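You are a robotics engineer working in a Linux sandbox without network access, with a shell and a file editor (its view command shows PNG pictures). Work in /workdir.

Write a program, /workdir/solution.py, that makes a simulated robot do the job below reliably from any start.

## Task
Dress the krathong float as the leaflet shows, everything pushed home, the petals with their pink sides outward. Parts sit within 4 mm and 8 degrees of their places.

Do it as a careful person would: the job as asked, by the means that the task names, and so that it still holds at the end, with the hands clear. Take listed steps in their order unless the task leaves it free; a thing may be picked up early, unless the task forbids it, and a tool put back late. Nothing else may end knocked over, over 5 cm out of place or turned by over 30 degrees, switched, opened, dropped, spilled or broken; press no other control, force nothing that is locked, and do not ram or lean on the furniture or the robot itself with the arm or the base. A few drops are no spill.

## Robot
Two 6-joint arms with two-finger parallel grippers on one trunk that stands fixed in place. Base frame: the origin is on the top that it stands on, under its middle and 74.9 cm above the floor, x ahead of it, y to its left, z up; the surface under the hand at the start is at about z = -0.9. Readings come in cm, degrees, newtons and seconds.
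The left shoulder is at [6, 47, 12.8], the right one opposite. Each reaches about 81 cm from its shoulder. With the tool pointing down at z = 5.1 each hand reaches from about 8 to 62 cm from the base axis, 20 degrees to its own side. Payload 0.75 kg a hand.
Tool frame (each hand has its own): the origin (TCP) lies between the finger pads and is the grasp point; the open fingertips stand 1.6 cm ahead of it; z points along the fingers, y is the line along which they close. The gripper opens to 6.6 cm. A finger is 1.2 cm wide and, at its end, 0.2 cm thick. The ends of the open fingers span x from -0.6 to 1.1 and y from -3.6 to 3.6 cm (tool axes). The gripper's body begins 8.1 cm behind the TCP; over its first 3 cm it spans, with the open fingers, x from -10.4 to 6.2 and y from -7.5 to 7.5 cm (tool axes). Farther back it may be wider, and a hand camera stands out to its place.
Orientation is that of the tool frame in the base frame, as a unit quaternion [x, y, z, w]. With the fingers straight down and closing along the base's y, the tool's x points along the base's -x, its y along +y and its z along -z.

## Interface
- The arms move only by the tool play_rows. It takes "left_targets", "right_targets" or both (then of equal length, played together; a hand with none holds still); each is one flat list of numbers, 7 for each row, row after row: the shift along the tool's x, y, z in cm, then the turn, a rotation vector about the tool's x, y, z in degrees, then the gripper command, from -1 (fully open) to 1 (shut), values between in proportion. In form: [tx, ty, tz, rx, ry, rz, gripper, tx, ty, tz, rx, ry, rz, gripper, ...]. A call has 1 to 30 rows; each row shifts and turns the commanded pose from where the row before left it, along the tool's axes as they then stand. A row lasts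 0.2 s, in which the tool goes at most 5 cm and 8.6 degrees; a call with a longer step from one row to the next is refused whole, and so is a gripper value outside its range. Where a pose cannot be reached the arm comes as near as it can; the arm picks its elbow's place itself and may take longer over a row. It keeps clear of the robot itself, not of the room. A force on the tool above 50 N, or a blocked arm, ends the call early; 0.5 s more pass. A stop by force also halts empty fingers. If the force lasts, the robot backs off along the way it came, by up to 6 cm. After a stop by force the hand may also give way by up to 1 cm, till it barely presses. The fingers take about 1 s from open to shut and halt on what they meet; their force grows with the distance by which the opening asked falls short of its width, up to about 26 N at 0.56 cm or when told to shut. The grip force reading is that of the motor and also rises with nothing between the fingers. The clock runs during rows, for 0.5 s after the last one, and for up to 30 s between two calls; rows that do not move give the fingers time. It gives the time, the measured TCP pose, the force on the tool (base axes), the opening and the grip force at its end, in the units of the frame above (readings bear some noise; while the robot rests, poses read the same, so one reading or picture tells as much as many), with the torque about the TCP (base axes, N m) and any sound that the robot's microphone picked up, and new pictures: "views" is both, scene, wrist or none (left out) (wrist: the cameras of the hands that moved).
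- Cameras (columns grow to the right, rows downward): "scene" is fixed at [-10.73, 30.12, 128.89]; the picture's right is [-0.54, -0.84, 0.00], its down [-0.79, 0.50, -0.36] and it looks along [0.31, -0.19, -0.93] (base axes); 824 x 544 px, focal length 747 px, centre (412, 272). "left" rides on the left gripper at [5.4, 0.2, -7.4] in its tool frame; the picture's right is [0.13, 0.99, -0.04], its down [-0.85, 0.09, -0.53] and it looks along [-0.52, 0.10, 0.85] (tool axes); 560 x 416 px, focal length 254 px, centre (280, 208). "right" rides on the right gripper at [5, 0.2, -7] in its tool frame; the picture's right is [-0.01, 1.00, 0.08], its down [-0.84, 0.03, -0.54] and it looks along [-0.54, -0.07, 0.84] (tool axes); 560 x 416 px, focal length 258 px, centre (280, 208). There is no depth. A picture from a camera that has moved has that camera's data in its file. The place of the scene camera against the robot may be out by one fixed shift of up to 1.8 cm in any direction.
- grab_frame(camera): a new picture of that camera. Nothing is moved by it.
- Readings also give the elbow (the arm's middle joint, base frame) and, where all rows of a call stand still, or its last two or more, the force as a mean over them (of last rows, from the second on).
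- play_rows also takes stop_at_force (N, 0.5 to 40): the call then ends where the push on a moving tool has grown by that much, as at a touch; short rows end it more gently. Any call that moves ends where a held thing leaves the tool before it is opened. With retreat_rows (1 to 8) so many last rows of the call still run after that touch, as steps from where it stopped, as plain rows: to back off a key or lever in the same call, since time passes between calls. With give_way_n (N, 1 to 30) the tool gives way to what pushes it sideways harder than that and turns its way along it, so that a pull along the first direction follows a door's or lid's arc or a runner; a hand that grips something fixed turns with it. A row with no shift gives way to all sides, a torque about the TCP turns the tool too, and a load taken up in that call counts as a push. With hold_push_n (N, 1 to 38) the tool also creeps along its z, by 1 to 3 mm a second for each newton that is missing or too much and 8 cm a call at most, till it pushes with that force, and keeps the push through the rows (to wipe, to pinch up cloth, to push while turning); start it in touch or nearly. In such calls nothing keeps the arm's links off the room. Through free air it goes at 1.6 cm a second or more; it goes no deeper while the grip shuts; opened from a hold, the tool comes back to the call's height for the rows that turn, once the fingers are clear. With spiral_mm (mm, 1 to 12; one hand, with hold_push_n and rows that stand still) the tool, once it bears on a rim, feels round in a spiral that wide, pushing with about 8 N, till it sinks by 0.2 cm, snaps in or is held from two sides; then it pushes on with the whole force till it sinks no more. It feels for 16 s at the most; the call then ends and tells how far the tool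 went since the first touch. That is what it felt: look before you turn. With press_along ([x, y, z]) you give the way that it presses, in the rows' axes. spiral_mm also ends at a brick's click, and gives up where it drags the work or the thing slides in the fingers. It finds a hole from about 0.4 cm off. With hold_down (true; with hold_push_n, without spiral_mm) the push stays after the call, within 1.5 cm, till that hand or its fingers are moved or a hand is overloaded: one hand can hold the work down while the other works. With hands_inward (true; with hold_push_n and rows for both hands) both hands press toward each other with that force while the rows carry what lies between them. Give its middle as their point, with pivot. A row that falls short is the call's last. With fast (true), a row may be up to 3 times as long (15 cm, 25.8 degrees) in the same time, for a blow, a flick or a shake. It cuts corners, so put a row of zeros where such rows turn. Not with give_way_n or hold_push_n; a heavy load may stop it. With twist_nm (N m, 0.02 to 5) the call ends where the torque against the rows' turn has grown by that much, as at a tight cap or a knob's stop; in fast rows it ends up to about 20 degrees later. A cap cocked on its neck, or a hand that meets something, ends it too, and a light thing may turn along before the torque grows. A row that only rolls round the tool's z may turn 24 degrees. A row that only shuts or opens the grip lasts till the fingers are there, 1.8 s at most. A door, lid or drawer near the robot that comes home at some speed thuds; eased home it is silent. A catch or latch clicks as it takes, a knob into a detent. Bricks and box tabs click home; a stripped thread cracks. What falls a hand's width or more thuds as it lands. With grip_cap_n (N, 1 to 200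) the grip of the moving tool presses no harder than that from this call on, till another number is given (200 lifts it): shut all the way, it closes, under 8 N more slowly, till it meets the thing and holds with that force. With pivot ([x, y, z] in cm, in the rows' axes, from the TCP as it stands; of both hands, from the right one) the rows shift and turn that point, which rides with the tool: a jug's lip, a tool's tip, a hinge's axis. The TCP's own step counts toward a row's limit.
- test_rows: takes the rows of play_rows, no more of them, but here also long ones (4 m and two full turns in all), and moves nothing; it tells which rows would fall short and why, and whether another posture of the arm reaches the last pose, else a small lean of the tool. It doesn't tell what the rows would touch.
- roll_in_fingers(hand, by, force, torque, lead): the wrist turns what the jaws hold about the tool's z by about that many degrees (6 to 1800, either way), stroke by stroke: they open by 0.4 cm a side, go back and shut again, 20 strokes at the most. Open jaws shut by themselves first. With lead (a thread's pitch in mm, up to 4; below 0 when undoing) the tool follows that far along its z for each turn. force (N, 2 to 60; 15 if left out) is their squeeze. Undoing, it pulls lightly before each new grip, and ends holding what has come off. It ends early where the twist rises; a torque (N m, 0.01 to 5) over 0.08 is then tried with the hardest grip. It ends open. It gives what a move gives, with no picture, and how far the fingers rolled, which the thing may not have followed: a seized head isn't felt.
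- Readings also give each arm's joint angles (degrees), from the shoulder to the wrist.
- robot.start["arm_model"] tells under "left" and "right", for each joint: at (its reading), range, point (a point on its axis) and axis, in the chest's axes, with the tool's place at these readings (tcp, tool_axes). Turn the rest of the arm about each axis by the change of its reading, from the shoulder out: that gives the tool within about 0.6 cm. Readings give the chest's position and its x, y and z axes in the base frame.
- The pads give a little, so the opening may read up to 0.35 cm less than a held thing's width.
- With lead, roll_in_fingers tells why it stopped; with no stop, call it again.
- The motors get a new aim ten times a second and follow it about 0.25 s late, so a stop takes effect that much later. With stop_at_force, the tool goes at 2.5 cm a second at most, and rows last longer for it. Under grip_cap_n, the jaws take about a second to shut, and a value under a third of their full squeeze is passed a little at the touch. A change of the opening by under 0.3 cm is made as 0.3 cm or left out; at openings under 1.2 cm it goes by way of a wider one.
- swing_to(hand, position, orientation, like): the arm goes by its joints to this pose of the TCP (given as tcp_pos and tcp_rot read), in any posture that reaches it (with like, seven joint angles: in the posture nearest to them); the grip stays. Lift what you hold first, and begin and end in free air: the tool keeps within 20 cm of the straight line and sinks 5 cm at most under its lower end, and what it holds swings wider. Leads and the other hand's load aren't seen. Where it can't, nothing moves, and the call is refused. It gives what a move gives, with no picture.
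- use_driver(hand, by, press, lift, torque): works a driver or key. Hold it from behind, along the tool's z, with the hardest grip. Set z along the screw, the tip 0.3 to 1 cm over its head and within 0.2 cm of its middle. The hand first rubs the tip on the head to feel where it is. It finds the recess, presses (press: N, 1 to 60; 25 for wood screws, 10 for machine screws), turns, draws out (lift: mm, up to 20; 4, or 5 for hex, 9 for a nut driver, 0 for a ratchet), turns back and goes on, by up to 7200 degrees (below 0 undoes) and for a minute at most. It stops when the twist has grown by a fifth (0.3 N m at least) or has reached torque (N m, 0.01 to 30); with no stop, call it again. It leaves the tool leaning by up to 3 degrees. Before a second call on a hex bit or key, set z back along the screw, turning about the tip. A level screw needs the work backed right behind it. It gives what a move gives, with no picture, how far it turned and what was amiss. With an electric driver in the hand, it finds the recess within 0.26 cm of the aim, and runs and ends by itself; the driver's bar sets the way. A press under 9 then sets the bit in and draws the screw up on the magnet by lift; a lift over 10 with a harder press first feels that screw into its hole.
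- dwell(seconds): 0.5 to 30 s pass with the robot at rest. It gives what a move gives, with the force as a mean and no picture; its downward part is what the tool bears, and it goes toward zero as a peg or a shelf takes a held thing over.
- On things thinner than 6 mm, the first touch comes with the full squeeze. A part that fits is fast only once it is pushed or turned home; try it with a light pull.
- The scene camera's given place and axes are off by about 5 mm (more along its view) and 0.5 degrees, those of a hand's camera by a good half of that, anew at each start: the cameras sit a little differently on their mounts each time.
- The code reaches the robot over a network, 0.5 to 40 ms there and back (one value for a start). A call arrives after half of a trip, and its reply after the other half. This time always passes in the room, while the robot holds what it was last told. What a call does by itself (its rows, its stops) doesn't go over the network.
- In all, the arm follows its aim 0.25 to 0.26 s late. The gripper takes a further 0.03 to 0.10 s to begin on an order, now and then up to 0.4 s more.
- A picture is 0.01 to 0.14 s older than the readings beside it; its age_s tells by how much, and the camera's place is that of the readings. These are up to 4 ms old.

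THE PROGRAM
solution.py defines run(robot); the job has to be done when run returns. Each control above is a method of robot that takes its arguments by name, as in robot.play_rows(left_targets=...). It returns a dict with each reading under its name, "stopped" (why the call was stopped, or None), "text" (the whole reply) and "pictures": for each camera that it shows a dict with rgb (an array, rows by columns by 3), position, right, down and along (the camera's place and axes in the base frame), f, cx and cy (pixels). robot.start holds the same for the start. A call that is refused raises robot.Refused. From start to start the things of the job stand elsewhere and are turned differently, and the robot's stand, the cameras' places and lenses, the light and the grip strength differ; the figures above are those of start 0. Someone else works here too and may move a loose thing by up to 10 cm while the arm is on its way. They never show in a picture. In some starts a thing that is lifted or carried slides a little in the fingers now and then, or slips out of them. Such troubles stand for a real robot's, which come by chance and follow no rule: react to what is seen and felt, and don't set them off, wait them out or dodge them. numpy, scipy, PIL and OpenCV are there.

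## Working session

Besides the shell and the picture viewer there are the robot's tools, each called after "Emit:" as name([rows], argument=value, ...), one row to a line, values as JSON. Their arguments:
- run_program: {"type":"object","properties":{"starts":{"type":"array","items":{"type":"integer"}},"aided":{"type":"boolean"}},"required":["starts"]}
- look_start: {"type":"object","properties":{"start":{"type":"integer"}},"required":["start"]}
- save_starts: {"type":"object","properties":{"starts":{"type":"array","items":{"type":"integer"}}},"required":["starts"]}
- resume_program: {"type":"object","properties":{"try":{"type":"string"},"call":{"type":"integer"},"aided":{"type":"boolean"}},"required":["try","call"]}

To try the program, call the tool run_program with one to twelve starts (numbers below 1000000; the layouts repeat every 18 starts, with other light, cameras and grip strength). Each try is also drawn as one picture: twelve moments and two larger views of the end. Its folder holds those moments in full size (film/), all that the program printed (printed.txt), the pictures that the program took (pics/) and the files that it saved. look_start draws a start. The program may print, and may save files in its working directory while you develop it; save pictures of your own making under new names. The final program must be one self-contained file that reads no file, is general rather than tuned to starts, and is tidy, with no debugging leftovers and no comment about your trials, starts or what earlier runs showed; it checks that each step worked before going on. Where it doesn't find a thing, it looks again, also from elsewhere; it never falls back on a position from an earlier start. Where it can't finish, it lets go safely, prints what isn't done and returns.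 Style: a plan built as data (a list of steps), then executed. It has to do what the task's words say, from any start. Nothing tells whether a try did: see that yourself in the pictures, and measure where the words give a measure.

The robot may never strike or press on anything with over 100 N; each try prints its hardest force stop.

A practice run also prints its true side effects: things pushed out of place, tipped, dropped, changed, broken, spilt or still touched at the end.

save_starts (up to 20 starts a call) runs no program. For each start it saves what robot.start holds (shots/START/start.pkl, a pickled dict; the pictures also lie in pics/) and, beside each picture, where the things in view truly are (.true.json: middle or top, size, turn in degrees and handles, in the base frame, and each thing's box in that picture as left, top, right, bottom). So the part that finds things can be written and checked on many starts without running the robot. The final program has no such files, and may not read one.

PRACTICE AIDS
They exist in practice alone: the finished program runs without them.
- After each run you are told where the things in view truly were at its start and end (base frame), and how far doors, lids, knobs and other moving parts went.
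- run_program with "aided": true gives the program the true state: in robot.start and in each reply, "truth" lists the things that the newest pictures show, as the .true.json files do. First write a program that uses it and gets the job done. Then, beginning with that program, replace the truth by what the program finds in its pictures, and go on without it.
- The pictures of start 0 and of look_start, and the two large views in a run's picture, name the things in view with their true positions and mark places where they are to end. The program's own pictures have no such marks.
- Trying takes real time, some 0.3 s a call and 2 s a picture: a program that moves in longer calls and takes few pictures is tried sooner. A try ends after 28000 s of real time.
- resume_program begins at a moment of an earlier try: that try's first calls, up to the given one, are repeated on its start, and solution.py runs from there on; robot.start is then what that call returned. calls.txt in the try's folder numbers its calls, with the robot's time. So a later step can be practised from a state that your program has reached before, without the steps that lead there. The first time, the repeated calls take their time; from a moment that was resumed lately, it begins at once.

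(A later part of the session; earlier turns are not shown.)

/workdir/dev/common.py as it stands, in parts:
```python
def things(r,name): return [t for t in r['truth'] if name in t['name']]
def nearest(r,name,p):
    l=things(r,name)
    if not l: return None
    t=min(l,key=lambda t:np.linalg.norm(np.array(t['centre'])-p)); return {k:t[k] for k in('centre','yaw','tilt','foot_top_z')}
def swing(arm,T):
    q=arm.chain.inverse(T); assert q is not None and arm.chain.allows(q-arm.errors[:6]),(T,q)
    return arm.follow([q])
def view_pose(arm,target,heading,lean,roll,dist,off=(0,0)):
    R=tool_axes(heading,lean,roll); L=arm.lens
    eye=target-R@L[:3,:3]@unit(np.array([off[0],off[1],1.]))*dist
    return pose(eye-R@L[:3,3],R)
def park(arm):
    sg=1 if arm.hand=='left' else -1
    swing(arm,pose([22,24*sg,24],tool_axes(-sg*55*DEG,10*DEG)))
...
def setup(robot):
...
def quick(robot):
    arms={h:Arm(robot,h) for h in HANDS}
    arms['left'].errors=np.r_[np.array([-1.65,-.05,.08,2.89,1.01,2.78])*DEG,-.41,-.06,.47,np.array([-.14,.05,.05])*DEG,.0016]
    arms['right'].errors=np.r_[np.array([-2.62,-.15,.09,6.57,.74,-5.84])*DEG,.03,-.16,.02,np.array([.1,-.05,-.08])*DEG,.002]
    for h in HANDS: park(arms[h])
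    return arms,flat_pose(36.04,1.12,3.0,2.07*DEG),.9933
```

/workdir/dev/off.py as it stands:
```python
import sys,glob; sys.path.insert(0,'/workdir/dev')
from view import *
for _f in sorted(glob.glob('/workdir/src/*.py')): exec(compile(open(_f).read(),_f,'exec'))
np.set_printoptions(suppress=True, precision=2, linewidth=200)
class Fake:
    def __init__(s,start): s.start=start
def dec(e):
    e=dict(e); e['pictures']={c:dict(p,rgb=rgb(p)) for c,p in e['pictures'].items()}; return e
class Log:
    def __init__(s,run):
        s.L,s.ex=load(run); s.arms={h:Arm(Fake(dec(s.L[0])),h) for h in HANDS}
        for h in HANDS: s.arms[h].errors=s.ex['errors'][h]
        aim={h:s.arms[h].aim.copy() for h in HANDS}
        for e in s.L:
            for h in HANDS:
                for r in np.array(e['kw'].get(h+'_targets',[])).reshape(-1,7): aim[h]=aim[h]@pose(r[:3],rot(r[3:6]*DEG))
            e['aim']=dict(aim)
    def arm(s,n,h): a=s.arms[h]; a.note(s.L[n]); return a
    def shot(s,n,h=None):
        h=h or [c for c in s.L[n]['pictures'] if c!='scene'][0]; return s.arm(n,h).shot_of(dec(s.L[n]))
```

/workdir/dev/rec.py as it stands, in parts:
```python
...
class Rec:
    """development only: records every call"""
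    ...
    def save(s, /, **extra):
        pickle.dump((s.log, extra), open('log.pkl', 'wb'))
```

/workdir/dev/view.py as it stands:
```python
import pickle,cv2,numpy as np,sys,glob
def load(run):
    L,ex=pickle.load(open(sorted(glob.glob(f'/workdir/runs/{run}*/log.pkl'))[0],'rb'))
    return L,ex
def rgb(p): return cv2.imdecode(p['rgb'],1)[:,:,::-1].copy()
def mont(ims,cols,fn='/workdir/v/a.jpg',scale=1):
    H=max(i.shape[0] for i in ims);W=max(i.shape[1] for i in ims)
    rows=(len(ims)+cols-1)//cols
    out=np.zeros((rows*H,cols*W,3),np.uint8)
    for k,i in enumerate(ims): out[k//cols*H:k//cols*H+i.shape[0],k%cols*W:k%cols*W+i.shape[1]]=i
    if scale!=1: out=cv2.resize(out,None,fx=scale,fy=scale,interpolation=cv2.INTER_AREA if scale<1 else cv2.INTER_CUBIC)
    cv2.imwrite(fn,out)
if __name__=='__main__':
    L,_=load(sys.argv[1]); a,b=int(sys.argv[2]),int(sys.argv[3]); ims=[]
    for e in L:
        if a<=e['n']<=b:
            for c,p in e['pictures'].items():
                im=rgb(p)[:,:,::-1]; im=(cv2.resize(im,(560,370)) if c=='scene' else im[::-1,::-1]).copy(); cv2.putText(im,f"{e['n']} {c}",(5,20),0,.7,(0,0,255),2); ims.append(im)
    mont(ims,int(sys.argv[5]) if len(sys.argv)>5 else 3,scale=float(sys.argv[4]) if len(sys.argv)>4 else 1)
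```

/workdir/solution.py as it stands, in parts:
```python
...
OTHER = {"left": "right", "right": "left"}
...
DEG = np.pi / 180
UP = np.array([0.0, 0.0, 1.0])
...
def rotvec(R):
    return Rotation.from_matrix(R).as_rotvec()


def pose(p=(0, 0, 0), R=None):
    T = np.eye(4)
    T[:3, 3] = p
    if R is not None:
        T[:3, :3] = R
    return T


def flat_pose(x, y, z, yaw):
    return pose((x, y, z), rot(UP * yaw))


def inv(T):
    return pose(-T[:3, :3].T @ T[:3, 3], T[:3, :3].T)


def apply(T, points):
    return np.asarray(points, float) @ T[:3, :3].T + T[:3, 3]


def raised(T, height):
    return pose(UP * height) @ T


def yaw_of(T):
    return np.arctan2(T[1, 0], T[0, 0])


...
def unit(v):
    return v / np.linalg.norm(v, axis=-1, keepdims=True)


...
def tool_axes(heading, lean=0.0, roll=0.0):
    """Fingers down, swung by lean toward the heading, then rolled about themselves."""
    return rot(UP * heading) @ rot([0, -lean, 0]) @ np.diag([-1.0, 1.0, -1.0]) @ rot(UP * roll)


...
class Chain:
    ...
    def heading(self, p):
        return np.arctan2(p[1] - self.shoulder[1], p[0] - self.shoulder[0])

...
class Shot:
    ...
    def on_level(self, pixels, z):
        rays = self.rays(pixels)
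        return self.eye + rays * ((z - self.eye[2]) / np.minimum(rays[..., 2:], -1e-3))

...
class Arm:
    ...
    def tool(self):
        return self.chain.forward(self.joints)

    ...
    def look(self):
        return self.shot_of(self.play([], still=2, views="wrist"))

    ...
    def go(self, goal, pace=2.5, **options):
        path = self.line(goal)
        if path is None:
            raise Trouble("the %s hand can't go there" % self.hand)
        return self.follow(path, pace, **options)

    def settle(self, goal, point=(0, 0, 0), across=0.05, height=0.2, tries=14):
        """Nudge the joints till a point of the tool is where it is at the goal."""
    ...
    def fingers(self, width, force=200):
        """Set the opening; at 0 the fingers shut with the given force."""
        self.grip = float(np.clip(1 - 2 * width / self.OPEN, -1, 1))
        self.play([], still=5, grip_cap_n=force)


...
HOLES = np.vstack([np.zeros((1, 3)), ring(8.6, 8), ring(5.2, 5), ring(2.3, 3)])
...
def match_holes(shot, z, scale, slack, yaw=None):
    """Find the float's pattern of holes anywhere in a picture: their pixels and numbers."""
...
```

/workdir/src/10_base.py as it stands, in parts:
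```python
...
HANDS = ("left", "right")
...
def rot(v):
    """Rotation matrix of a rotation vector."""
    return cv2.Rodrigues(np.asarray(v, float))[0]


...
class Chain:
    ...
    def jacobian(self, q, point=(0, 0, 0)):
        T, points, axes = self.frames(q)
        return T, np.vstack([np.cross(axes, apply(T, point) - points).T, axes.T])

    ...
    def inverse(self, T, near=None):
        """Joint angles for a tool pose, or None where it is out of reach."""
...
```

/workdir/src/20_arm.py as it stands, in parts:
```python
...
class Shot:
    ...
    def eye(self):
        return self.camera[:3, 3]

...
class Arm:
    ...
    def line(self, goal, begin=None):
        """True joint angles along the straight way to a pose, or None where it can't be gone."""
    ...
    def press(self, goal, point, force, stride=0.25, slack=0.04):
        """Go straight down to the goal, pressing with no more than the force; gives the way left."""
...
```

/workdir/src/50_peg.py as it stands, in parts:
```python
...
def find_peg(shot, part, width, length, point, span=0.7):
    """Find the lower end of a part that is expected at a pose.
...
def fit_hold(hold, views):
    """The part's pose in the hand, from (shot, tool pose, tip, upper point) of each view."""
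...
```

View /workdir/v/a.jpg

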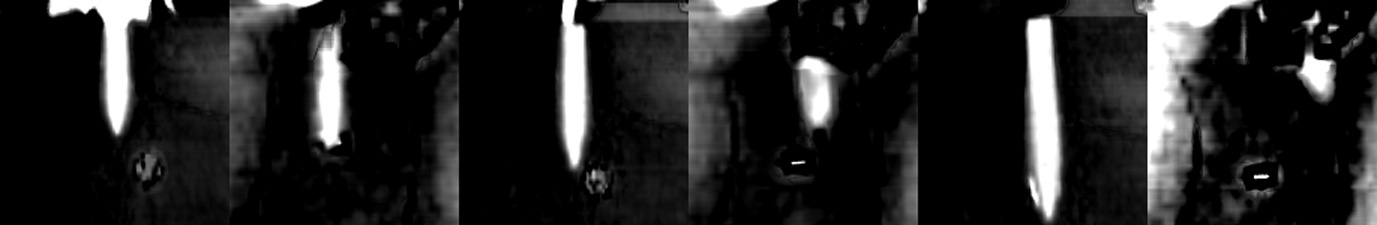

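```bash
cd /workdir; cat > dev/e5.py <<'E'

def run(robot):
    robot=Rec(robot); arms={}
    try:
        st=robot.start; first=abs(st['left_tcp_pos'][0]-31.82)<.02
        arms,top,s=quick(robot) if first else setup(robot); R,L=arms['right'],arms['left']
        def rep(a,name,tag,p=None): print(tag,robot.n,'t',robot.last['time'],round(_time.time()-t0),'tool',a.tool[:3,3],'w',a.width,nearest(robot.last,name,a.tool[:3,3] if p is None else p) if robot.last.get('truth') else '')
        t0=_time.time()
        def job(a,name,c,hi,off,h,lean,grip,peg,depth,force,wide,side=-1):
            o=arms[OTHER[a.hand]]; hole=apply(top,HOLES[hi]*s); print('=====',name,hi,off)
            t=nearest(st,name,c); c=np.array([*t['centre'][:2],t['foot_top_z'][0]]); H=t['foot_top_z'][1]-c[2]
            if name=='petal': y0=(t['yaw']+90)*DEG; y1=yaw_of(top)+(hi-1)*45*DEG+np.pi; hd=side*90*DEG
            else: y0=a.chain.heading(c); y1=a.chain.heading(hole); hd=0
            Gp=pose([0,0,h*s],tool_axes(hd,lean*DEG)); G=flat_pose(*c,y0)@Gp
            a.fingers(wide); swing(a,raised(G,H-h+5)); a.look(); t=nearest(robot.last,name,c); c[:2]=t['centre'][:2]
            c=c+([.1,.1,-.1] if first else 0); P0=flat_pose(*c,y0)
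            if name=='petal': P0=P0@pose([.45,0,0])
            G=P0@Gp; a.go(raised(G,.4),1); a.settle(G); hold=inv(a.tool)@P0
            a.fingers(0,grip); a.go(raised(G,3),.5); a.go(raised(G,11 if name=='petal' else 8)); a.look(); rep(a,name,'up')
            P=flat_pose(*hole,y1); swing(a,raised(P,5)@inv(hold)); a.go(raised(P,1.3)@inv(hold),1)
            swing(o,view_pose(o,hole+UP*1,o.chain.heading(hole),40*DEG,0,23,(0,-.25)))
            V=[]
            for sh in (a.look(),o.look()):
                px,ho=match_holes(sh,top[2,3],s,.3,yaw_of(top)); d=sh.on_level(px,top[2,3])-apply(top,HOLES[ho]*s)
                if len(ho)>1: sh.camera[:2,3]-=np.median(d,0)[:2]
                if sh.arm is a: d0=np.median(d,0) if len(ho)>1 else np.zeros(3); T=pose(-d0)@a.tool
                w=peg[0] if name!='petal' else abs(unit(np.cross(UP,sh.eye-hole))@P[:3,:2])@[.3,1.1]
                tip,up,sc,im=find_peg(sh,T@hold,w,*peg[1:]); print('  float',len(ho),d.mean(0),'score',sc); V.append((sh,T,tip,up))
            h2,f=fit_hold(hold,V); print('  hold',(inv(hold)@h2)[:3,3],rotvec((inv(hold)@h2)[:3,:3])/DEG,f[6:]); hold=h2; rep(a,name,'gauged')
            P=pose(d0)@P@pose([*off,0]); a.go(raised(P,.5)@inv(hold),.5); n=robot.n; print('  settle',a.settle(raised(P,.3)@inv(hold),hold[:3,3]),robot.n-n)
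            left=a.press(raised(P,-depth*s)@inv(hold),hold[:3,3],force); a.look(); o.look(); rep(a,name,'pressed'); print('  hole',hole,'left',left)
            a.fingers(wide); a.go(raised(a.tool,H-h+4),1); a.look(); rep(a,name,'released',hole); park(o); park(a)
        M=[np.array(t['centre']) for t in things(st,'marigold')]; Pt=[np.array(t['centre']) for t in things(st,'petal')]
        if first:
            for c,hi,off in zip(M,[10,9,11,12],[(0,0),(0,.15),(0,.25),(.25,0)]): job(R,'marigold',c,hi,off,3.8,25,15,(.35,1.2,.4),2.6,12,5)
        else:
            job(L,'petal',Pt[1],5,(0,0),5,35,25,(0,1.2,0),2.4,14,3)
            job(R,'incense',np.array([45,-17,8]),14,(0,0),10,35,20,(.25,2,0),2.6,10,2.5)
            job(R,'candle',np.array([40,-25,5]),0,(0,0),8,30,20,(1.15,2,0),2.6,16,3)
    finally:
        robot.save(errors={h:a.errors for h,a in arms.items()},top=top,s=s)
E
cat src/*.py dev/rec.py dev/common.py dev/e5.py > solution.py
```

```text
(no output)
```

Emit:
run_program(starts=[0,14], aided=true)

```text
start 0: the program ran to its end; ended at 228 s after 181 calls; force stops 0; side effects: none; picture: runs/009_start0/film.png
truly, at the start (base frame, cm): banana trunk float middle [35.9, 0.9, 1.1], turned -88.0 degrees; marigold middle [26.1, -19.3, 2.4], turned -30.0 degrees; marigold middle [26.8, -26.7, 2.4], turned -40.0 degrees; marigold middle [27.4, -34.2, 2.4], turned 15.0 degrees; marigold middle [33.4, -22.2, 2.4], turned -160.0 degrees; marigold middle [34.1, -30.1, 2.4], turned -44.0 degrees; folded leaf petal middle [18.6, 32.6, 4.8], turned -80.0 degrees; folded leaf petal middle [20.6, 21.8, 4.8], turned -80.0 degrees; folded leaf petal middle [26.1, 33.9, 4.8], turned -80.0 degrees; folded leaf petal middle [28.0, 23.1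, 4.8], turned -80.0 degrees; folded leaf petal middle [33.5, 35.3, 4.8], turned -80.0 degrees; folded leaf petal middle [35.5, 24.5, 4.8], turned -80.0 degrees; folded leaf petal middle [41.0, 36.6, 4.8], turned -80.0 degrees; folded leaf petal middle [42.9, 25.8, 4.8], turned -80.0 degrees; yellow candle middle [41.2, -25.5, 4.9], turned -156.0 degrees; incense stick middle [48.0, -17.0, 8.1], turned -85.0 degrees
truly, at the end (base frame, cm): banana trunk float middle [35.9, 1.0, 1.1], turned -89.0 degrees; marigold middle [37.4, 6.0, 3.7], turned -25.0 degrees; marigold middle [41.1, 1.1, 3.7], turned -27.0 degrees; marigold middle [31.7, 3.9, 3.7], turned 36.0 degrees; marigold middle [31.7, -2.2, 3.7], turned -142.0 degrees; marigold middle [33.9, -30.9, 2.4], turned -42.0 degrees; folded leaf petal middle [18.6, 32.6, 4.8], turned -80.0 degrees; folded leaf petal middle [20.6, 21.8, 4.8], turned -80.0 degrees; folded leaf petal middle [33.5, 35.3, 4.8], turned -80.0 degrees; folded leaf petal middle [35.5, 24.5, 4.8], turned -80.0 degrees; folded leaf petal middle [41.0, 36.6, 4.8], turned -80.0 degrees; folded leaf petal middle [42.9, 25.8, 4.8], turned -80.0 degrees; yellow candle middle [40.9, -26.1, 4.9], turned -154.0 degrees; incense stick middle [47.6, -17.6, 8.1], turned -83.0 degrees; incense stick middle [48.1, -25.1, 8.1], turned -83.0 degrees; incense stick middle [49.5, -32.9, 8.1], turned -84.0 degrees
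.06  0.08 -2.82] 2.3 [-1.6  0.2 -1.1] 2.63
     press [ 0.14  0.13 -2.74] 3.6 [-1.6 -1.2 -1. ] 2.63
     press [ 0.1   0.15 -2.76] 5.7 [0.8 2.3 2. ] 2.63
     press [ 0.08  0.13 -2.74] 7.6 [-2.  -3.8  0.7] 2.63
     press [ 0.1   0.24 -2.58] 8.3 [-4.5 -8.1  2.2] 2.63
     press [ 0.09  0.19 -2.58] 10.3 [-4.5 -9.1  5. ] 2.63
     press [-0.06  0.22 -1.96] 7.3 [-2.2 -4.9  1.6] 2.63
     press [-0.17  0.01 -1.75] 7.7 [ 0.  -2.1  3.5] 2.63
     press [-0.2  -0.03 -1.64] 8.8 [1.  0.1 5.3] 2.63
     press [-0.14 -0.03 -1.35] 8.5 [1.6 0.1 4.5] 2.63
     press [-0.12 -0.05 -1.2 ] 9.3 [1.5 0.3 4.2] 2.63
     press [-0.14 -0.   -0.96] 9.4 [-0.9 -4.5  2.8] 2.63
     press [-0.11 -0.   -0.8 ] 10.1 [ 0.6 -1.8  3.9] 2.63
     press [-0.1   0.   -0.61] 10.6 [2.4 3.  4.7] 2.59
     press [-0.11 -0.04 -0.58] 12.3 [ 2.7  2.5 10.9] 2.63
pressed 120 t 152.3 284 tool [31.78  4.44  5.08] w 2.59 {'centre': [31.6, 3.9, 3.7], 'yaw': 43.0, 'tilt': 1, 'foot_top_z': [1.1, 6.4]}
  hole [31.75  4.    3.  ] left 0.5824848829189877
released 123 t 157.4 296 tool [31.4   4.54 10.41] w 5.0 {'centre': [31.7, 3.9, 3.7], 'yaw': 36.0, 'tilt': 0, 'foot_top_z': [1.1, 6.4]}
===== marigold 12 (0.25, 0)
up 147 t 191.9 370 tool [ 33.39 -22.71  11.9 ] w 2.63 {'centre': [33.5, -23.0, 10.8], 'yaw': -162.0, 'tilt': 1, 'foot_top_z': [8.1, 13.4]}
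  float 6 [-0.05  0.16  0.  ] score 0.9743773937225342
  float 6 [ 0.05  0.08 -0.  ] score 0.9738537669181824
  hold [ 0.08 -0.04  0.03] [-0.18  0.1   0.01] [ 0.17  0.62  0.04  0.18 -0.54  0.13]
gauged 152 t 199.9 385 tool [31.87 -1.95  8.08] w 2.63 {'centre': [31.8, -2.3, 6.9], 'yaw': -143.0, 'tilt': 1, 'foot_top_z': [4.2, 9.6]}
  settle True 13
     press [-0.03  0.02 -2.92] 0.0 [ 4.5  8.  -1.7] 2.63
     press [ 0.03 -0.01 -2.85] 1.5 [ 4.4  7.8 -1.3] 2.63
     press [ 0.1   0.09 -2.6 ] 1.4 [ 4.1  9.4 -0.1] 2.63
     press [ 0.08  0.08 -2.59] 3.3 [2.7 5.9 0.9] 2.63
     press [ 0.02  0.09 -2.55] 5.0 [3.7 6.2 0.4] 2.63
     press [-0.02  0.11 -2.46] 6.3 [ 1.9  3.1 -1.1] 2.63
     press [ 0.01  0.15 -2.44] 8.2 [-0.5 -0.7 -0.1] 2.63
     press [-0.01  0.13 -2.44] 10.2 [1.8 3.2 2.8] 2.63
     press [-0.    0.14 -2.44] 12.1 [ 0.3 -0.8  1.7] 2.63
pressed 176 t 217.7 426 tool [32.03 -1.8   6.75] w 2.63 {'centre': [31.9, -2.1, 5.5], 'yaw': -143.0, 'tilt': 1, 'foot_top_z': [2.8, 8.2]}
  hole [31.97 -2.06  3.  ] left 2.4363153321546873
released 179 t 222.9 435 tool [31.91 -1.89 12.24] w 5.0 {'centre': [31.7, -2.2, 3.7], 'yaw': -142.0, 'tilt': 0, 'foot_top_z': [1.1, 6.4]}

start 14: the program ran to its end; ended at 257 s after 181 calls; force stops 0; side effects: none; picture: runs/009_start14/film.png
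truly, at the start (base frame, cm): banana trunk float middle [34.7, 1.8, 1.7], turned -84.0 degrees; marigold middle [24.3, -19.4, 2.9], turned -131.0 degrees; marigold middle [24.9, -26.6, 2.9], turned 107.0 degrees; marigold middle [25.4, -33.7, 2.9], turned 40.0 degrees; marigold middle [31.3, -22.3, 2.9], turned -114.0 degrees; marigold middle [31.8, -29.9, 2.9], turned -110.0 degrees; folded leaf petal middle [17.1, 34.2, 5.2], turned -84.0 degrees; folded leaf petal middle [18.3, 23.7, 5.2], turned -84.0 degrees; folded leaf petal middle [24.3, 35.0, 5.2], turned -84.0 degrees; folded leaf petal middle [25.5, 24.5, 5.2], turned -84.0 degrees; folded leaf petal middle [31.6, 35.8, 5.2], turned -84.0 degrees; folded leaf petal middle [32.7, 25.4, 5.2], turned -84.0 degrees; folded leaf petal middle [38.8, 36.6, 5.2], turned -83.0 degrees; folded leaf petal middle [39.9, 26.2, 5.2], turned -84.0 degrees; yellow candle middle [38.7, -25.5, 5.4], turned 5.0 degrees; incense stick middle [45.0, -17.4, 8.4], turned -86.0 degrees
truly, at the end (base frame, cm): banana trunk float middle [34.8, 1.8, 1.7], turned -84.0 degrees; marigold middle [24.1, -19.5, 2.9], turned -131.0 degrees; marigold middle [24.7, -26.6, 2.9], turned 108.0 degrees; marigold middle [25.3, -33.8, 2.9], turned 41.0 degrees; marigold middle [31.0, -22.3, 2.9], turned -114.0 degrees; marigold middle [31.7, -29.9, 2.9], turned -110.0 degrees; folded leaf petal middle [17.0, 34.2, 5.2], turned -87.0 degrees; folded leaf petal middle [26.2, 0.9, 6.6], turned -84.0 degrees; folded leaf petal middle [24.3, 34.9, 5.2], turned -84.0 degrees; folded leaf petal middle [25.3, 24.4, 5.2], turned -84.0 degrees; folded leaf petal middle [31.5, 35.5, 5.2], turned -84.0 degrees; folded leaf petal middle [32.6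, 25.0, 5.2], turned -83.0 degrees; folded leaf petal middle [38.7, 36.2, 5.2], turned -83.0 degrees; folded leaf petal middle [39.7, 25.8, 5.2], turned -84.0 degrees; yellow candle middle [34.8, 1.8, 6.7], turned 31.0 degrees; incense stick middle [37.2, 2.0, 9.8], turned -55.0 degrees
 0.36
     press [ 0.04 -0.07 -0.86] 9.2 [-1.6 -1.8  5.2] 0.36
     press [-0.01 -0.13 -0.87] 11.2 [0.6 2.  7.9] 0.36
pressed 125 t 186.7 190 tool [37.15  2.03 11.33] w 0.36 {'centre': [36.8, 2.1, 9.8], 'yaw': -61.0, 'tilt': 1, 'foot_top_z': [1.6, 18.0]}
  hole [36.99  1.68  3.64] left 0.8654863426699446
released 128 t 192.8 198 tool [37.09  1.62 20.83] w 2.45 {'centre': [36.6, 2.2, 9.8], 'yaw': -61.0, 'tilt': 3, 'foot_top_z': [1.6, 17.9]}
===== candle 0 (0, 0)
up 142 t 215.0 233 tool [ 38.48 -25.69  16.55] w 1.04 {'centre': [38.4, -25.5, 14.0], 'yaw': 5.0, 'tilt': 2, 'foot_top_z': [8.9, 19.2]}
  float 6 [ 0.03 -0.04 -0.  ] score 0.8400771021842957
  float 9 [ 0.08 -0.04 -0.  ] score 0.9356537461280823
  hold [-0.29 -0.05 -0.28] [-1.37 -0.26 -0.03] [-0.18  0.63  0.43  0.57 -0.12 -0.63]
gauged 147 t 223.9 249 tool [34.63  1.52 12.25] w 1.04 {'centre': [34.2, 1.5, 9.6], 'yaw': 31.0, 'tilt': 1, 'foot_top_z': [4.5, 14.7]}
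  settle True 8
     press [ 0.   -0.01 -2.69] 0.0 [3.6 7.3 0. ] 1.04
     press [-0.1  -0.12 -2.73] 2.3 [ 4.8  8.  -0.2] 1.04
     press [-0.14  0.1  -2.54] 2.8 [ 3.   4.6 -0.5] 1.04
     press [-0.13  0.11 -2.5 ] 4.5 [4.4 5.8 1.2] 1.04
     press [ 0.09  0.13 -2.31] 4.9 [2.9 5.7 1.9] 1.04
     press [ 0.12  0.02 -2.33] 7.1 [2.6 4.2 2.6] 1.04
     press [ 0.13  0.08 -2.28] 8.7 [-0.6 -0.4  1. ] 1.04
     press [ 0.13  0.08 -2.26] 10.5 [1.1 2.4 3.4] 1.04
     press [ 0.07  0.11 -2.18] 11.9 [-1.3 -0.5  2.2] 1.04
     press [ 0.1   0.17 -1.98] 12.3 [1.7 3.  4.1] 1.04
     press [ 0.09  0.24 -1.54] 10.8 [-0.1  1.5  4.2] 1.04
     press [ 0.08  0.15 -0.93] 7.9 [-1.7  0.1  2.3] 1.04
     press [-0.19 -0.27 -0.94] 10.0 [0.1 1.4 3.1] 1.04
     press [-0.11 -0.12 -0.62] 9.4 [3.  2.9 3.3] 1.04
     press [-0.1  -0.1  -0.54] 10.8 [0.6 4.  3.3] 1.04
     press [-0.07 -0.09 -0.33] 11.1 [0.8 1.9 6.7] 1.04
     press [-0.08 -0.11 -0.33] 13.1 [ 2.6  5.8 10.9] 1.04
     press [-0.09 -0.11 -0.33] 15.1 [ 2.8  4.9 10.9] 1.04
     press [-0.   -0.05 -0.31] 16.9 [ 1.8  3.9 12. ] 1.04
pressed 176 t 246.0 301 tool [35.08  1.72  9.34] w 1.04 {'centre': [34.7, 1.7, 6.7], 'yaw': 31.0, 'tilt': 1, 'foot_top_z': [1.6, 11.8]}
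  hole [34.8   1.49  3.64] left 0.309262716751622
   NOTE 177 right hand out of reach, approached as far as the arm can: row 1 (row 1: the arm can't take that pose from this posture; short by 0.0 cm and 3.0 degrees)
released 179 t 251.2 311 tool [34.6   0.97 13.65] w 3.02 {'centre': [34.8, 1.8, 6.7], 'yaw': 31.0, 'tilt': 0, 'foot_top_z': [1.6, 11.8]}
```

```bash
cd /workdir; for r in 009_start0 009_start14; do grep -E "=====|gauged|pressed|released|hold|hole|NOTE|STOP|cal|^left|^right|settle" runs/$r/printed.txt | head -22 | cut -c1-170; done; grep -B9 -m2 pressed runs/009_start0/printed.txt | grep 'press '; echo; grep -B22 -m1 pressed runs/009_start14/printed.txt | cut -c1-80;  grep -B9 -m2 pressed runs/009_start14/printed.txt | tail -10| cut -c1-80
```

```text
===== marigold 10 (0, 0)
  hold [ 0.58 -0.21  0.04] [-2.56 -3.97 -0.06] [-0.35 -0.01  0.49 -0.08 -0.01  0.25]
gauged 29 t 41.8 89 tool [37.43  6.16  7.92] w 2.63 {'centre': [37.3, 6.2, 6.7], 'yaw': -27.0, 'tilt': 7, 'foot_top_z': [3.9, 9.6]}
  settle True 1
pressed 41 t 50.9 107 tool [37.3   5.75  6.88] w 2.66 {'centre': [37.1, 5.7, 4.6], 'yaw': -26.0, 'tilt': 9, 'foot_top_z': [1.6, 7.6]}
  hole [37.46  6.09  3.  ] left 2.5419815131011343
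released 44 t 56.1 114 tool [37.17  5.26 10.12] w 4.97 {'centre': [37.4, 5.9, 3.7], 'yaw': -25.0, 'tilt': 0, 'foot_top_z': [1.1, 6.4]}
===== marigold 9 (0, 0.15)
  hold [-0.07  0.26  0.03] [ 2.87  1.14 -0.02] [ 0.3  -0.24 -0.39 -0.13  0.18  0.08]
gauged 61 t 86.3 164 tool [41.16  1.31  7.94] w 2.66 {'centre': [40.9, 1.1, 6.8], 'yaw': -32.0, 'tilt': 6, 'foot_top_z': [3.9, 9.6]}
  settle True 1
pressed 72 t 95.3 182 tool [41.14  1.09  6.82] w 2.66 {'centre': [41.0, 0.9, 5.6], 'yaw': -32.0, 'tilt': 3, 'foot_top_z': [2.9, 8.4]}
  hole [41.2   1.31  3.  ] left 2.5092859037436974
released 75 t 100.3 187 tool [40.93  1.09 11.97] w 5.04 {'centre': [41.1, 1.0, 3.7], 'yaw': -27.0, 'tilt': 0, 'foot_top_z': [1.1, 6.4]}
===== marigold 11 (0, 0.25)
  hold [-0.26 -0.04 -0.12] [-0.21  0.75 -0.01] [-0.08 -0.38 -0.17 -0.01  0.43 -0.3 ]
gauged 91 t 130.6 238 tool [31.68  4.01  8.19] w 2.63 {'centre': [31.5, 3.5, 6.9], 'yaw': 44.0, 'tilt': 1, 'foot_top_z': [4.2, 9.6]}
  settle True 10
pressed 120 t 152.3 284 tool [31.78  4.44  5.08] w 2.59 {'centre': [31.6, 3.9, 3.7], 'yaw': 43.0, 'tilt': 1, 'foot_top_z': [1.1, 6.4]}
  hole [31.75  4.    3.  ] left 0.5824848829189877
released 123 t 157.4 296 tool [31.4   4.54 10.41] w 5.0 {'centre': [31.7, 3.9, 3.7], 'yaw': 36.0, 'tilt': 0, 'foot_top_z': [1.1, 6.4]}
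===== marigold 12 (0.25, 0)
cal [34.8   1.49  3.64] 4.947769037666444 0.9589037718187413 0.1878212115078597 {'name': 'banana trunk float', 'centre': [34.7, 1.8, 1.7], 'size': [19.1, 19.1, 3.8], 'yaw
left [ 1.36  0.29 -0.12 -1.55 -2.49  1.43] [ 0.09 -0.   -0.1 ] [0.03 0.09 0.04] 0.02299820834143835
right [-1.19  0.06  0.17  1.16  1.34  1.32] [ 0.07  0.13 -0.02] [-0.51 -0.01  0.  ] 0.2301186543832768
===== petal 5 (0, 0)
  hold [-0.01 -0.16 -0.07] [ 1.83 -1.08  0.01] [-0.25  2.42 -2.83 -1.52 -2.06 -1.14]
gauged 55 t 112.5 58 tool [26.62  0.71  9.75] w 0.76 {'centre': [26.3, 0.8, 9.8], 'yaw': -84.0, 'tilt': 1, 'foot_top_z': [4.9, 14.7]}
  settle True 7
pressed 79 t 130.7 95 tool [26.68  1.1   7.11] w 0.76 {'centre': [26.4, 1.1, 7.2], 'yaw': -84.0, 'tilt': 4, 'foot_top_z': [2.2, 12.1]}
  hole [26.58  0.78  3.64] left 0.8232733932602461
released 82 t 136.3 103 tool [26.76  1.46 14.96] w 3.06 {'centre': [26.1, 0.9, 6.6], 'yaw': -84.0, 'tilt': 0, 'foot_top_z': [1.7, 11.4]}
===== incense 14 (0, 0)
  hold [-0.1  -0.13  0.34] [-0.28 -1.5   0.01] [-0.39 -3.47 -0.39 -0.63  1.82 -0.9 ]
gauged 98 t 166.4 148 tool [36.86  1.68 14.19] w 0.36 {'centre': [36.5, 1.8, 12.6], 'yaw': -61.0, 'tilt': 2, 'foot_top_z': [4.5, 20.8]}
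  settle True 11
pressed 125 t 186.7 190 tool [37.15  2.03 11.33] w 0.36 {'centre': [36.8, 2.1, 9.8], 'yaw': -61.0, 'tilt': 1, 'foot_top_z': [1.6, 18.0]}
  hole [36.99  1.68  3.64] left 0.8654863426699446
released 128 t 192.8 198 tool [37.09  1.62 20.83] w 2.45 {'centre': [36.6, 2.2, 9.8], 'yaw': -61.0, 'tilt': 3, 'foot_top_z': [1.6, 17.9]}
===== candle 0 (0, 0)
  hold [-0.29 -0.05 -0.28] [-1.37 -0.26 -0.03] [-0.18  0.63  0.43  0.57 -0.12 -0.63]
gauged 147 t 223.9 249 tool [34.63  1.52 12.25] w 1.04 {'centre': [34.2, 1.5, 9.6], 'yaw': 31.0, 'tilt': 1, 'foot_top_z': [4.5, 14.7]}
  settle True 8
pressed 176 t 246.0 301 tool [35.08  1.72  9.34] w 1.04 {'centre': [34.7, 1.7, 6.7], 'yaw': 31.0, 'tilt': 1, 'foot_top_z': [1.6, 11.8]}
     press [ 0.01 -0.03 -2.83] 0.0 [ -7.2 -12.5  -1.2] 2.63
     press [ 0.02 -0.07 -2.69] 0.9 [-2.6 -5.6  1.6] 2.63
     press [-0.11 -0.21 -2.6 ] 2.2 [0.  1.5 4.6] 2.63
     press [-0.11 -0.21 -2.59] 4.1 [2.1 3.2 5.7] 2.63
     press [-0.1  -0.21 -2.6 ] 6.1 [ 7.5 13.  11.4] 2.66
     press [-0.07 -0.15 -2.58] 8.0 [ 6.9 11.  11.9] 2.66
     press [ 0.09  0.09 -2.58] 10.0 [ 2.8  5.  12.5] 2.66
     press [ 0.16  0.2  -2.54] 11.7 [-0.7 -1.2 12.2] 2.66
     press [ 0.19  0.22 -2.54] 13.7 [-4.5 -7.7 11.5] 2.66
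     press [-0.04  0.02 -2.75] 0.0 [ 5.8  6.8 -4.2] 2.66
     press [-0.01  0.   -2.75] 2.0 [ 3.5  4.1 -2.9] 2.66
     press [-0.03 -0.02 -2.74] 3.9 [ 5.1  6.8 -2.5] 2.66
     press [ 0.11  0.09 -2.6 ] 4.8 [ 3.5  4.2 -2.7] 2.66
     press [ 0.1   0.08 -2.59] 6.7 [6.6 9.3 1.8] 2.66
     press [ 0.08  0.03 -2.59] 8.7 [4.  6.4 1. ] 2.66
     press [ 0.05  0.16 -2.52] 10.1 [ 2.6  0.9 -0.8] 2.66
     press [ 0.06  0.18 -2.51] 12.1 [4.  4.1 1.8] 2.66

===== petal 5 (0, 0)
up 50 t 104.3 40 tool [18.74 23.93 16.56] w 0.76 {'centre': [18.0, 23.8, 16.6], 
  float 10 [-0.01  0.06 -0.  ] score 0.8740047216415405
  float 7 [-0.01  0.04 -0.  ] score 0.9032802581787109
  hold [-0.01 -0.16 -0.07] [ 1.83 -1.08  0.01] [-0.25  2.42 -2.83 -1.52 -2.06 -1
gauged 55 t 112.5 58 tool [26.62  0.71  9.75] w 0.76 {'centre': [26.3, 0.8, 9.8]
  settle True 7
     press [ 0.   -0.   -2.57] 0.0 [-1.1  2.9 -1.6] 0.76
     press [-0.06  0.01 -2.59] 2.1 [ 1.  -0.4  0.2] 0.76
     press [-0.11  0.04 -2.6 ] 4.2 [ 2.6 -2.7  1.8] 0.76
     press [ 0.03 -0.12 -2.4 ] 4.7 [ 2.  -2.9  2.6] 0.76
     press [ 0.03 -0.07 -2.39] 6.6 [ 1.3 -2.3  2.7] 0.76
     press [ 0.05 -0.16 -2.24] 7.3 [-2.3  3.7  0.8] 0.76
     press [ 0.09 -0.16 -2.11] 8.4 [-1.5  2.6  3.1] 0.76
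     press [ 0.06 -0.09 -1.81] 8.0 [-1.5  1.   4.1] 0.76
     press [ 0.08 -0.08 -1.48] 7.3 [-0.6  1.9  3.9] 0.76
     press [ 0.    0.04 -1.3 ] 7.8 [0.  1.1 4.1] 0.76
     press [ 0.01  0.06 -1.11] 8.3 [ 0.4 -1.3  3.8] 0.76
     press [ 0.03  0.05 -0.94] 8.9 [0.5 0.5 5.6] 0.76
     press [-0.    0.06 -0.87] 10.4 [-2.1  1.7  6.5] 0.76
     press [ 0.01  0.06 -0.84] 12.2 [-0.4  1.  10.1] 0.76
     press [ 0.    0.07 -0.82] 14.0 [ 0.6 -1.   9.1] 0.76
pressed 79 t 130.7 95 tool [26.68  1.1   7.11] w 0.76 {'centre': [26.4, 1.1, 7.2
     press [ 0.06  0.05 -2.4 ] 7.5 [0.7 1.2 2.8] 0.36
     press [ 0.16  0.26 -1.92] 5.6 [-3.2 -5.2  0.4] 0.36
     press [ 0.03 -0.07 -1.91] 7.6 [0.1 0.5 4.8] 0.36
     press [ 0.04 -0.08 -1.67] 7.7 [0.2 0.9 2.9] 0.36
     press [ 0.07 -0.01 -1.46] 8.0 [0.9 1.9 2.7] 0.36
     press [ 0.09 -0.   -1.19] 7.8 [1.7 1.3 3.5] 0.36
     press [ 0.09 -0.01 -0.93] 7.8 [-0.5  1.1  4.7] 0.36
     press [ 0.04 -0.07 -0.86] 9.2 [-1.6 -1.8  5.2] 0.36
     press [-0.01 -0.13 -0.87] 11.2 [0.6 2.  7.9] 0.36
pressed 125 t 186.7 190 tool [37.15  2.03 11.33] w 0.36 {'centre': [36.8, 2.1, 9
```

```bash
cd /workdir
cat > dev/a8.py <<'E'
from off import *
pts=[[] for j in range(6)]
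for ci,run in enumerate(('008','009_start0','009_start14')):
  g=Log(run)
  for h in HANDS:
    prev=None
    for n,e in enumerate(g.L):
        if 'out of reach' in e['text']: print(n,e['right_joint angles'],g.arms['right'].chain.inverse(e['aim']['right'],g.arm(n,'right').q)/DEG); break
        a=g.arm(n,h)
        if h+'_targets' in e['kw'] and prev is not None and a.force[2]<6:
            qa=a.chain.inverse(e['aim'][h],a.q)
            if qa is not None:
              for j in range(6): pts[j].append(((qa-prev)[j]/DEG,(a.q-prev)[j]/DEG,ci if h=='right' else 3))
        prev=a.q.copy()
ims=[]
for j in range(6):
    im=np.full((440,440,3),255,np.uint8); S=70 if j==1 else 140
    for t in np.arange(-3,3.1,.5): k=int(220+t*S); cv2.line(im,(k,0),(k,440),(200,)*3 if t else (0,0,0)); cv2.line(im,(0,k),(440,k),(200,)*3 if t else (0,0,0))
    for x,y,c in pts[j]: cv2.circle(im,(int(220+x*S),int(220-y*S)),2,[(255,0,0),(255,0,0),(0,0,255),(0,160,0)][c],-1)
    cv2.rectangle(im,(0,0),(439,439),(0,0,0),3); ims.append(im)
mont(ims,3,'/workdir/v/b.png')
g=Log('009_start14'); mont([rgb(p)[::-1,::-1,::-1] for n in (55,125,176) for p in g.L[n]['pictures'].values()],3)
E
cd dev; python3 a8.py
```

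```text
177 [59.6, 26.2, 0.0, 83.8, 1.9, 38.5, -3.8] [59.69 27.51 84.34  1.82 39.43 -3.52]
177 [59.6, 26.2, 0.0, 83.8, 1.9, 38.5, -3.8] [59.69 27.51 84.34  1.82 39.43 -3.52]
```

View /workdir/v/b.png

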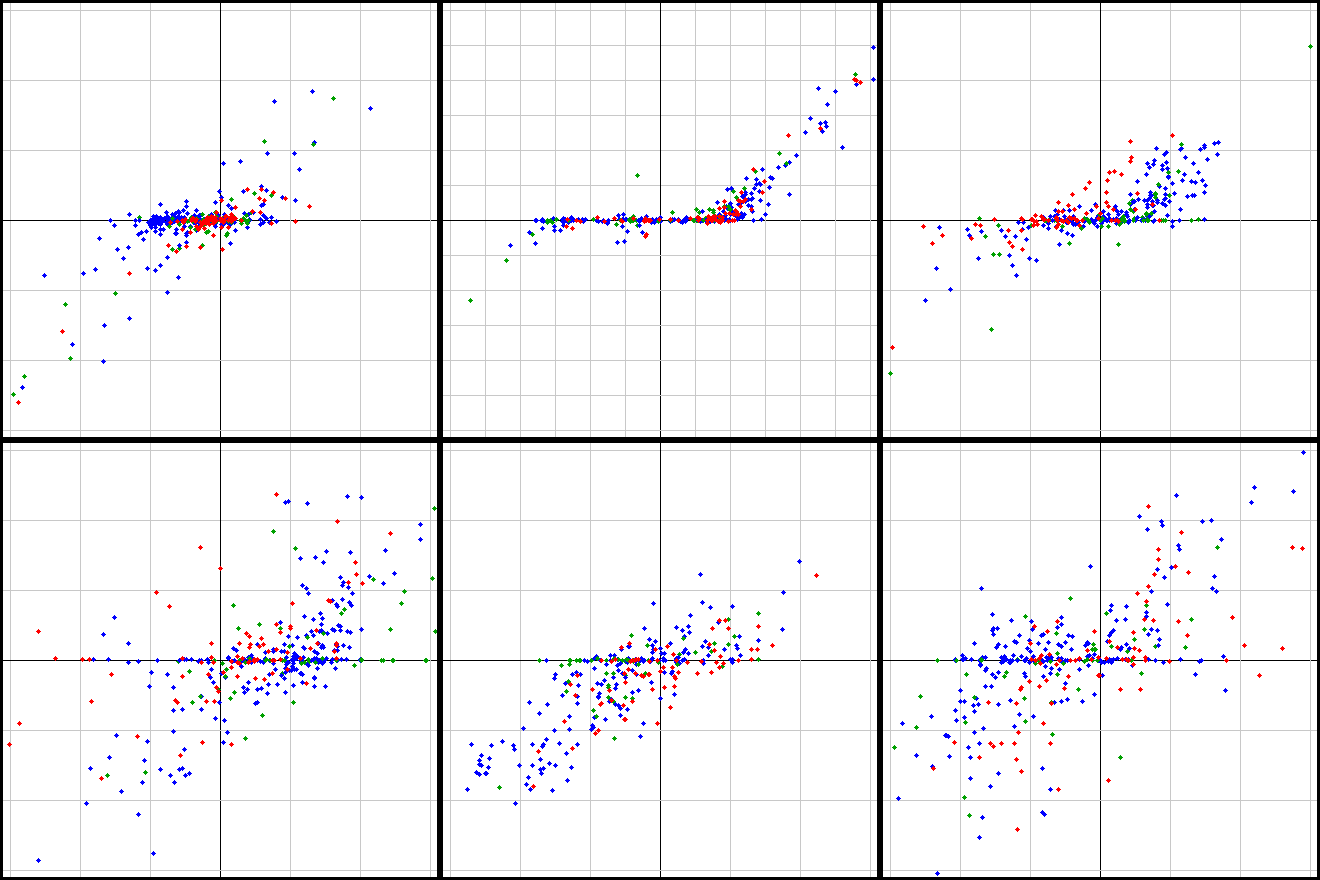

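View /workdir/v/a.jpg

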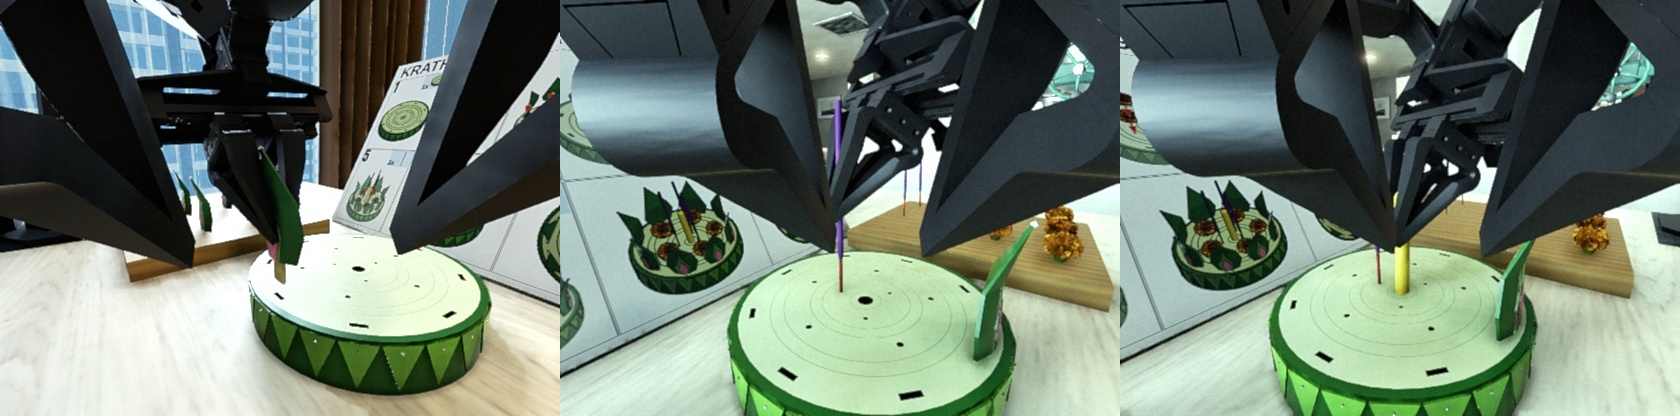

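```bash
cd /workdir; cat > dev/a9.py <<'E'
from off import *
for run,h in (('008','right'),('009_start0','right'),('009_start14','right'),('009_start14','left')):
    g=Log(run); prev=None; A=[];b=[];J_=[]; N=[]
    for n,e in enumerate(g.L):
        if 'out of reach' in e['text']: break
        a=g.arm(n,h)
        if h+'_targets' in e['kw'] and prev is not None and -7<a.force[2]<5.5:
            rows=np.array(e['kw'][h+'_targets']).reshape(-1,7)
            qa=a.chain.inverse(e['aim'][h],a.q); r=rows[-1]; qb=a.chain.inverse(e['aim'][h]@inv(pose(r[:3],rot(r[3:6]*DEG))),a.q)
            if qa is not None and qb is not None:
              T,J=a.chain.jacobian(qa); p=T[:3,3]-[33,-5,10]; M=np.eye(6); M[:3,3:]=np.cross(np.eye(3),p).T; B=np.linalg.solve(J,M)
              for j in range(6):
                d=(a.q-prev)[j]/DEG
                if abs(d)>.2 and d*(qa-qb)[j]>0:
                    row=np.zeros(18); row[:6]=B[j]/DEG*np.r_[1,1,1,DEG,DEG,DEG]; row[6+j+6*(d>0)]=1; A.append(row); b.append((a.q-qa)[j]/DEG); J_.append(j); N.append(len(rows))
        prev=a.q.copy()
    A=np.array(A);b=np.array(b);J_=np.array(J_); N=np.array(N); x=np.linalg.lstsq(np.vstack([A,.3*np.eye(18)]),np.r_[b,np.zeros(18)],rcond=None)[0]; r=b-A@x
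    print(run,h,'W',x[:6],'lag-',x[6:12],'lag+',x[12:],'std',np.array([r[J_==j].std() for j in range(6)]))
g=Log('009_start0')
for n in range(50,64):
    e=g.L[n]; a=g.arm(n,'right'); print(n,len(e['kw'].get('right_targets',[]))//7,abs(np.array(e['kw'].get('right_targets',[0]*7))[-7:-1]).max().round(2),e['right_tcp_pos'],e['right_joint angles'],a.force,e['right_wrist_torque'])
E
cd dev; python3 a9.py
```

```text
008 right W [-0.1   0.03  0.61  0.48 -0.49  0.21] lag- [ 0.31  1.78  0.49 -0.14  0.26  0.46] lag+ [-0.02 -0.17 -0.36 -0.18 -0.21  0.37] std [0.25 0.31 0.18 0.21 0.25 0.32]
009_start0 right W [ 0.07  0.08  1.28  1.18 -0.88 -0.04] lag- [ 0.1   2.14  0.77  0.07  0.23 -0.14] lag+ [-0.16  0.48 -0.19  0.04 -0.37 -0.14] std [0.12 0.39 0.21 0.26 0.24 0.3 ]
009_start14 right W [ 0.05  0.04  1.15  1.   -0.86 -0.06] lag- [ 0.13  2.11  0.89  0.17  0.08 -0.02] lag+ [-0.21  0.41  0.03  0.05 -0.44 -0.17] std [0.12 0.29 0.22 0.26 0.23 0.3 ]
009_start14 left W [ 0.21 -0.18  0.8  -0.51 -0.83 -0.1 ] lag- [0.18 1.44 0.9  0.3  0.32 0.27] lag+ [-0.18 -0.19  0.12 -0.12 -0.35 -0.27] std [0.08 0.5  0.2  0.24 0.22 0.28]
50 8 0.69 [26.68, -26.29, 3.99] [45.9, -12.0, 0.0, 147.6, -4.1, 18.7, 2.3] [-1.   0.8  4.4] [-0.19, 0.14, 0.01]
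51 1 0.39 [26.71, -26.42, 3.61] [45.8, -11.4, 0.0, 147.9, -4.5, 17.9, 3.0] [-1.5 -0.6 10.5] [-0.31, 0.14, -0.14]
52 1 0.33 [26.7, -26.38, 3.6] [45.8, -11.4, 0.0, 147.9, -4.4, 17.8, 2.8] [-3.9 -3.7 13.3] [-0.49, -0.02, -0.15]
53 5 0.0 [26.68, -26.18, 3.61] [46.2, -11.2, 0.0, 148.0, -5.2, 17.3, 3.8] [-1.2 -0.8  5.3] [0.08, -0.06, -0.05]
54 10 0.45 [26.96, -26.58, 6.93] [45.7, -17.6, 0.0, 145.6, -5.0, 25.3, 3.6] [ 0.7  1.2 -5.7] [0.12, -0.14, 0.03]
55 3 1.39 [27.25, -27.01, 12.08] [46.1, -24.6, 0.0, 139.7, -6.7, 38.2, 5.6] [ 1.7  0.5 -5.5] [0.17, -0.11, 0.01]
56 2 0.0 [27.24, -27.02, 12.13] [46.1, -24.6, 0.0, 139.6, -6.8, 38.3, 5.7] [ 2.5  0.2 -6.1] [0.22, -0.1, 0.0]
57 13 1.68 [40.61, 2.04, 12.32] [56.5, 33.6, 0.0, 64.6, -6.1, 55.9, 5.3] [ -5.9 -11.1  -1.9] [0.16, -0.07, 0.04]
58 7 0.6 [40.54, 2.14, 8.06] [56.5, 36.1, 0.0, 68.4, -6.3, 50.4, 5.7] [1.6 1.9 3.9] [-0.18, 0.16, -0.03]
59 0 0 [40.54, 2.14, 8.04] [56.5, 36.1, 0.0, 68.5, -6.3, 50.3, 5.7] [0.  1.7 3.6] [-0.17, 0.17, -0.01]
60 2 0.0 [40.54, 2.14, 8.04] [56.5, 36.1, 0.0, 68.5, -6.3, 50.3, 5.7] [0.  2.1 3.5] [-0.13, 0.19, -0.05]
61 0 0 [40.54, 2.14, 8.04] [56.5, 36.1, 0.0, 68.5, -6.3, 50.3, 5.7] [1.  1.7 3.5] [-0.17, 0.15, -0.02]
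62 4 1.04 [40.58, 2.17, 7.26] [57.3, 35.7, 0.0, 71.4, -10.1, 46.3, 7.8] [ 7.9 12.1 -1.1] [-0.14, 0.16, -0.07]
63 1 0.21 [40.56, 2.19, 7.27] [57.3, 35.7, 0.0, 71.4, -10.1, 46.3, 7.8] [ 5.8  6.8 -4.2] [0.12, 0.0, 0.04]
```

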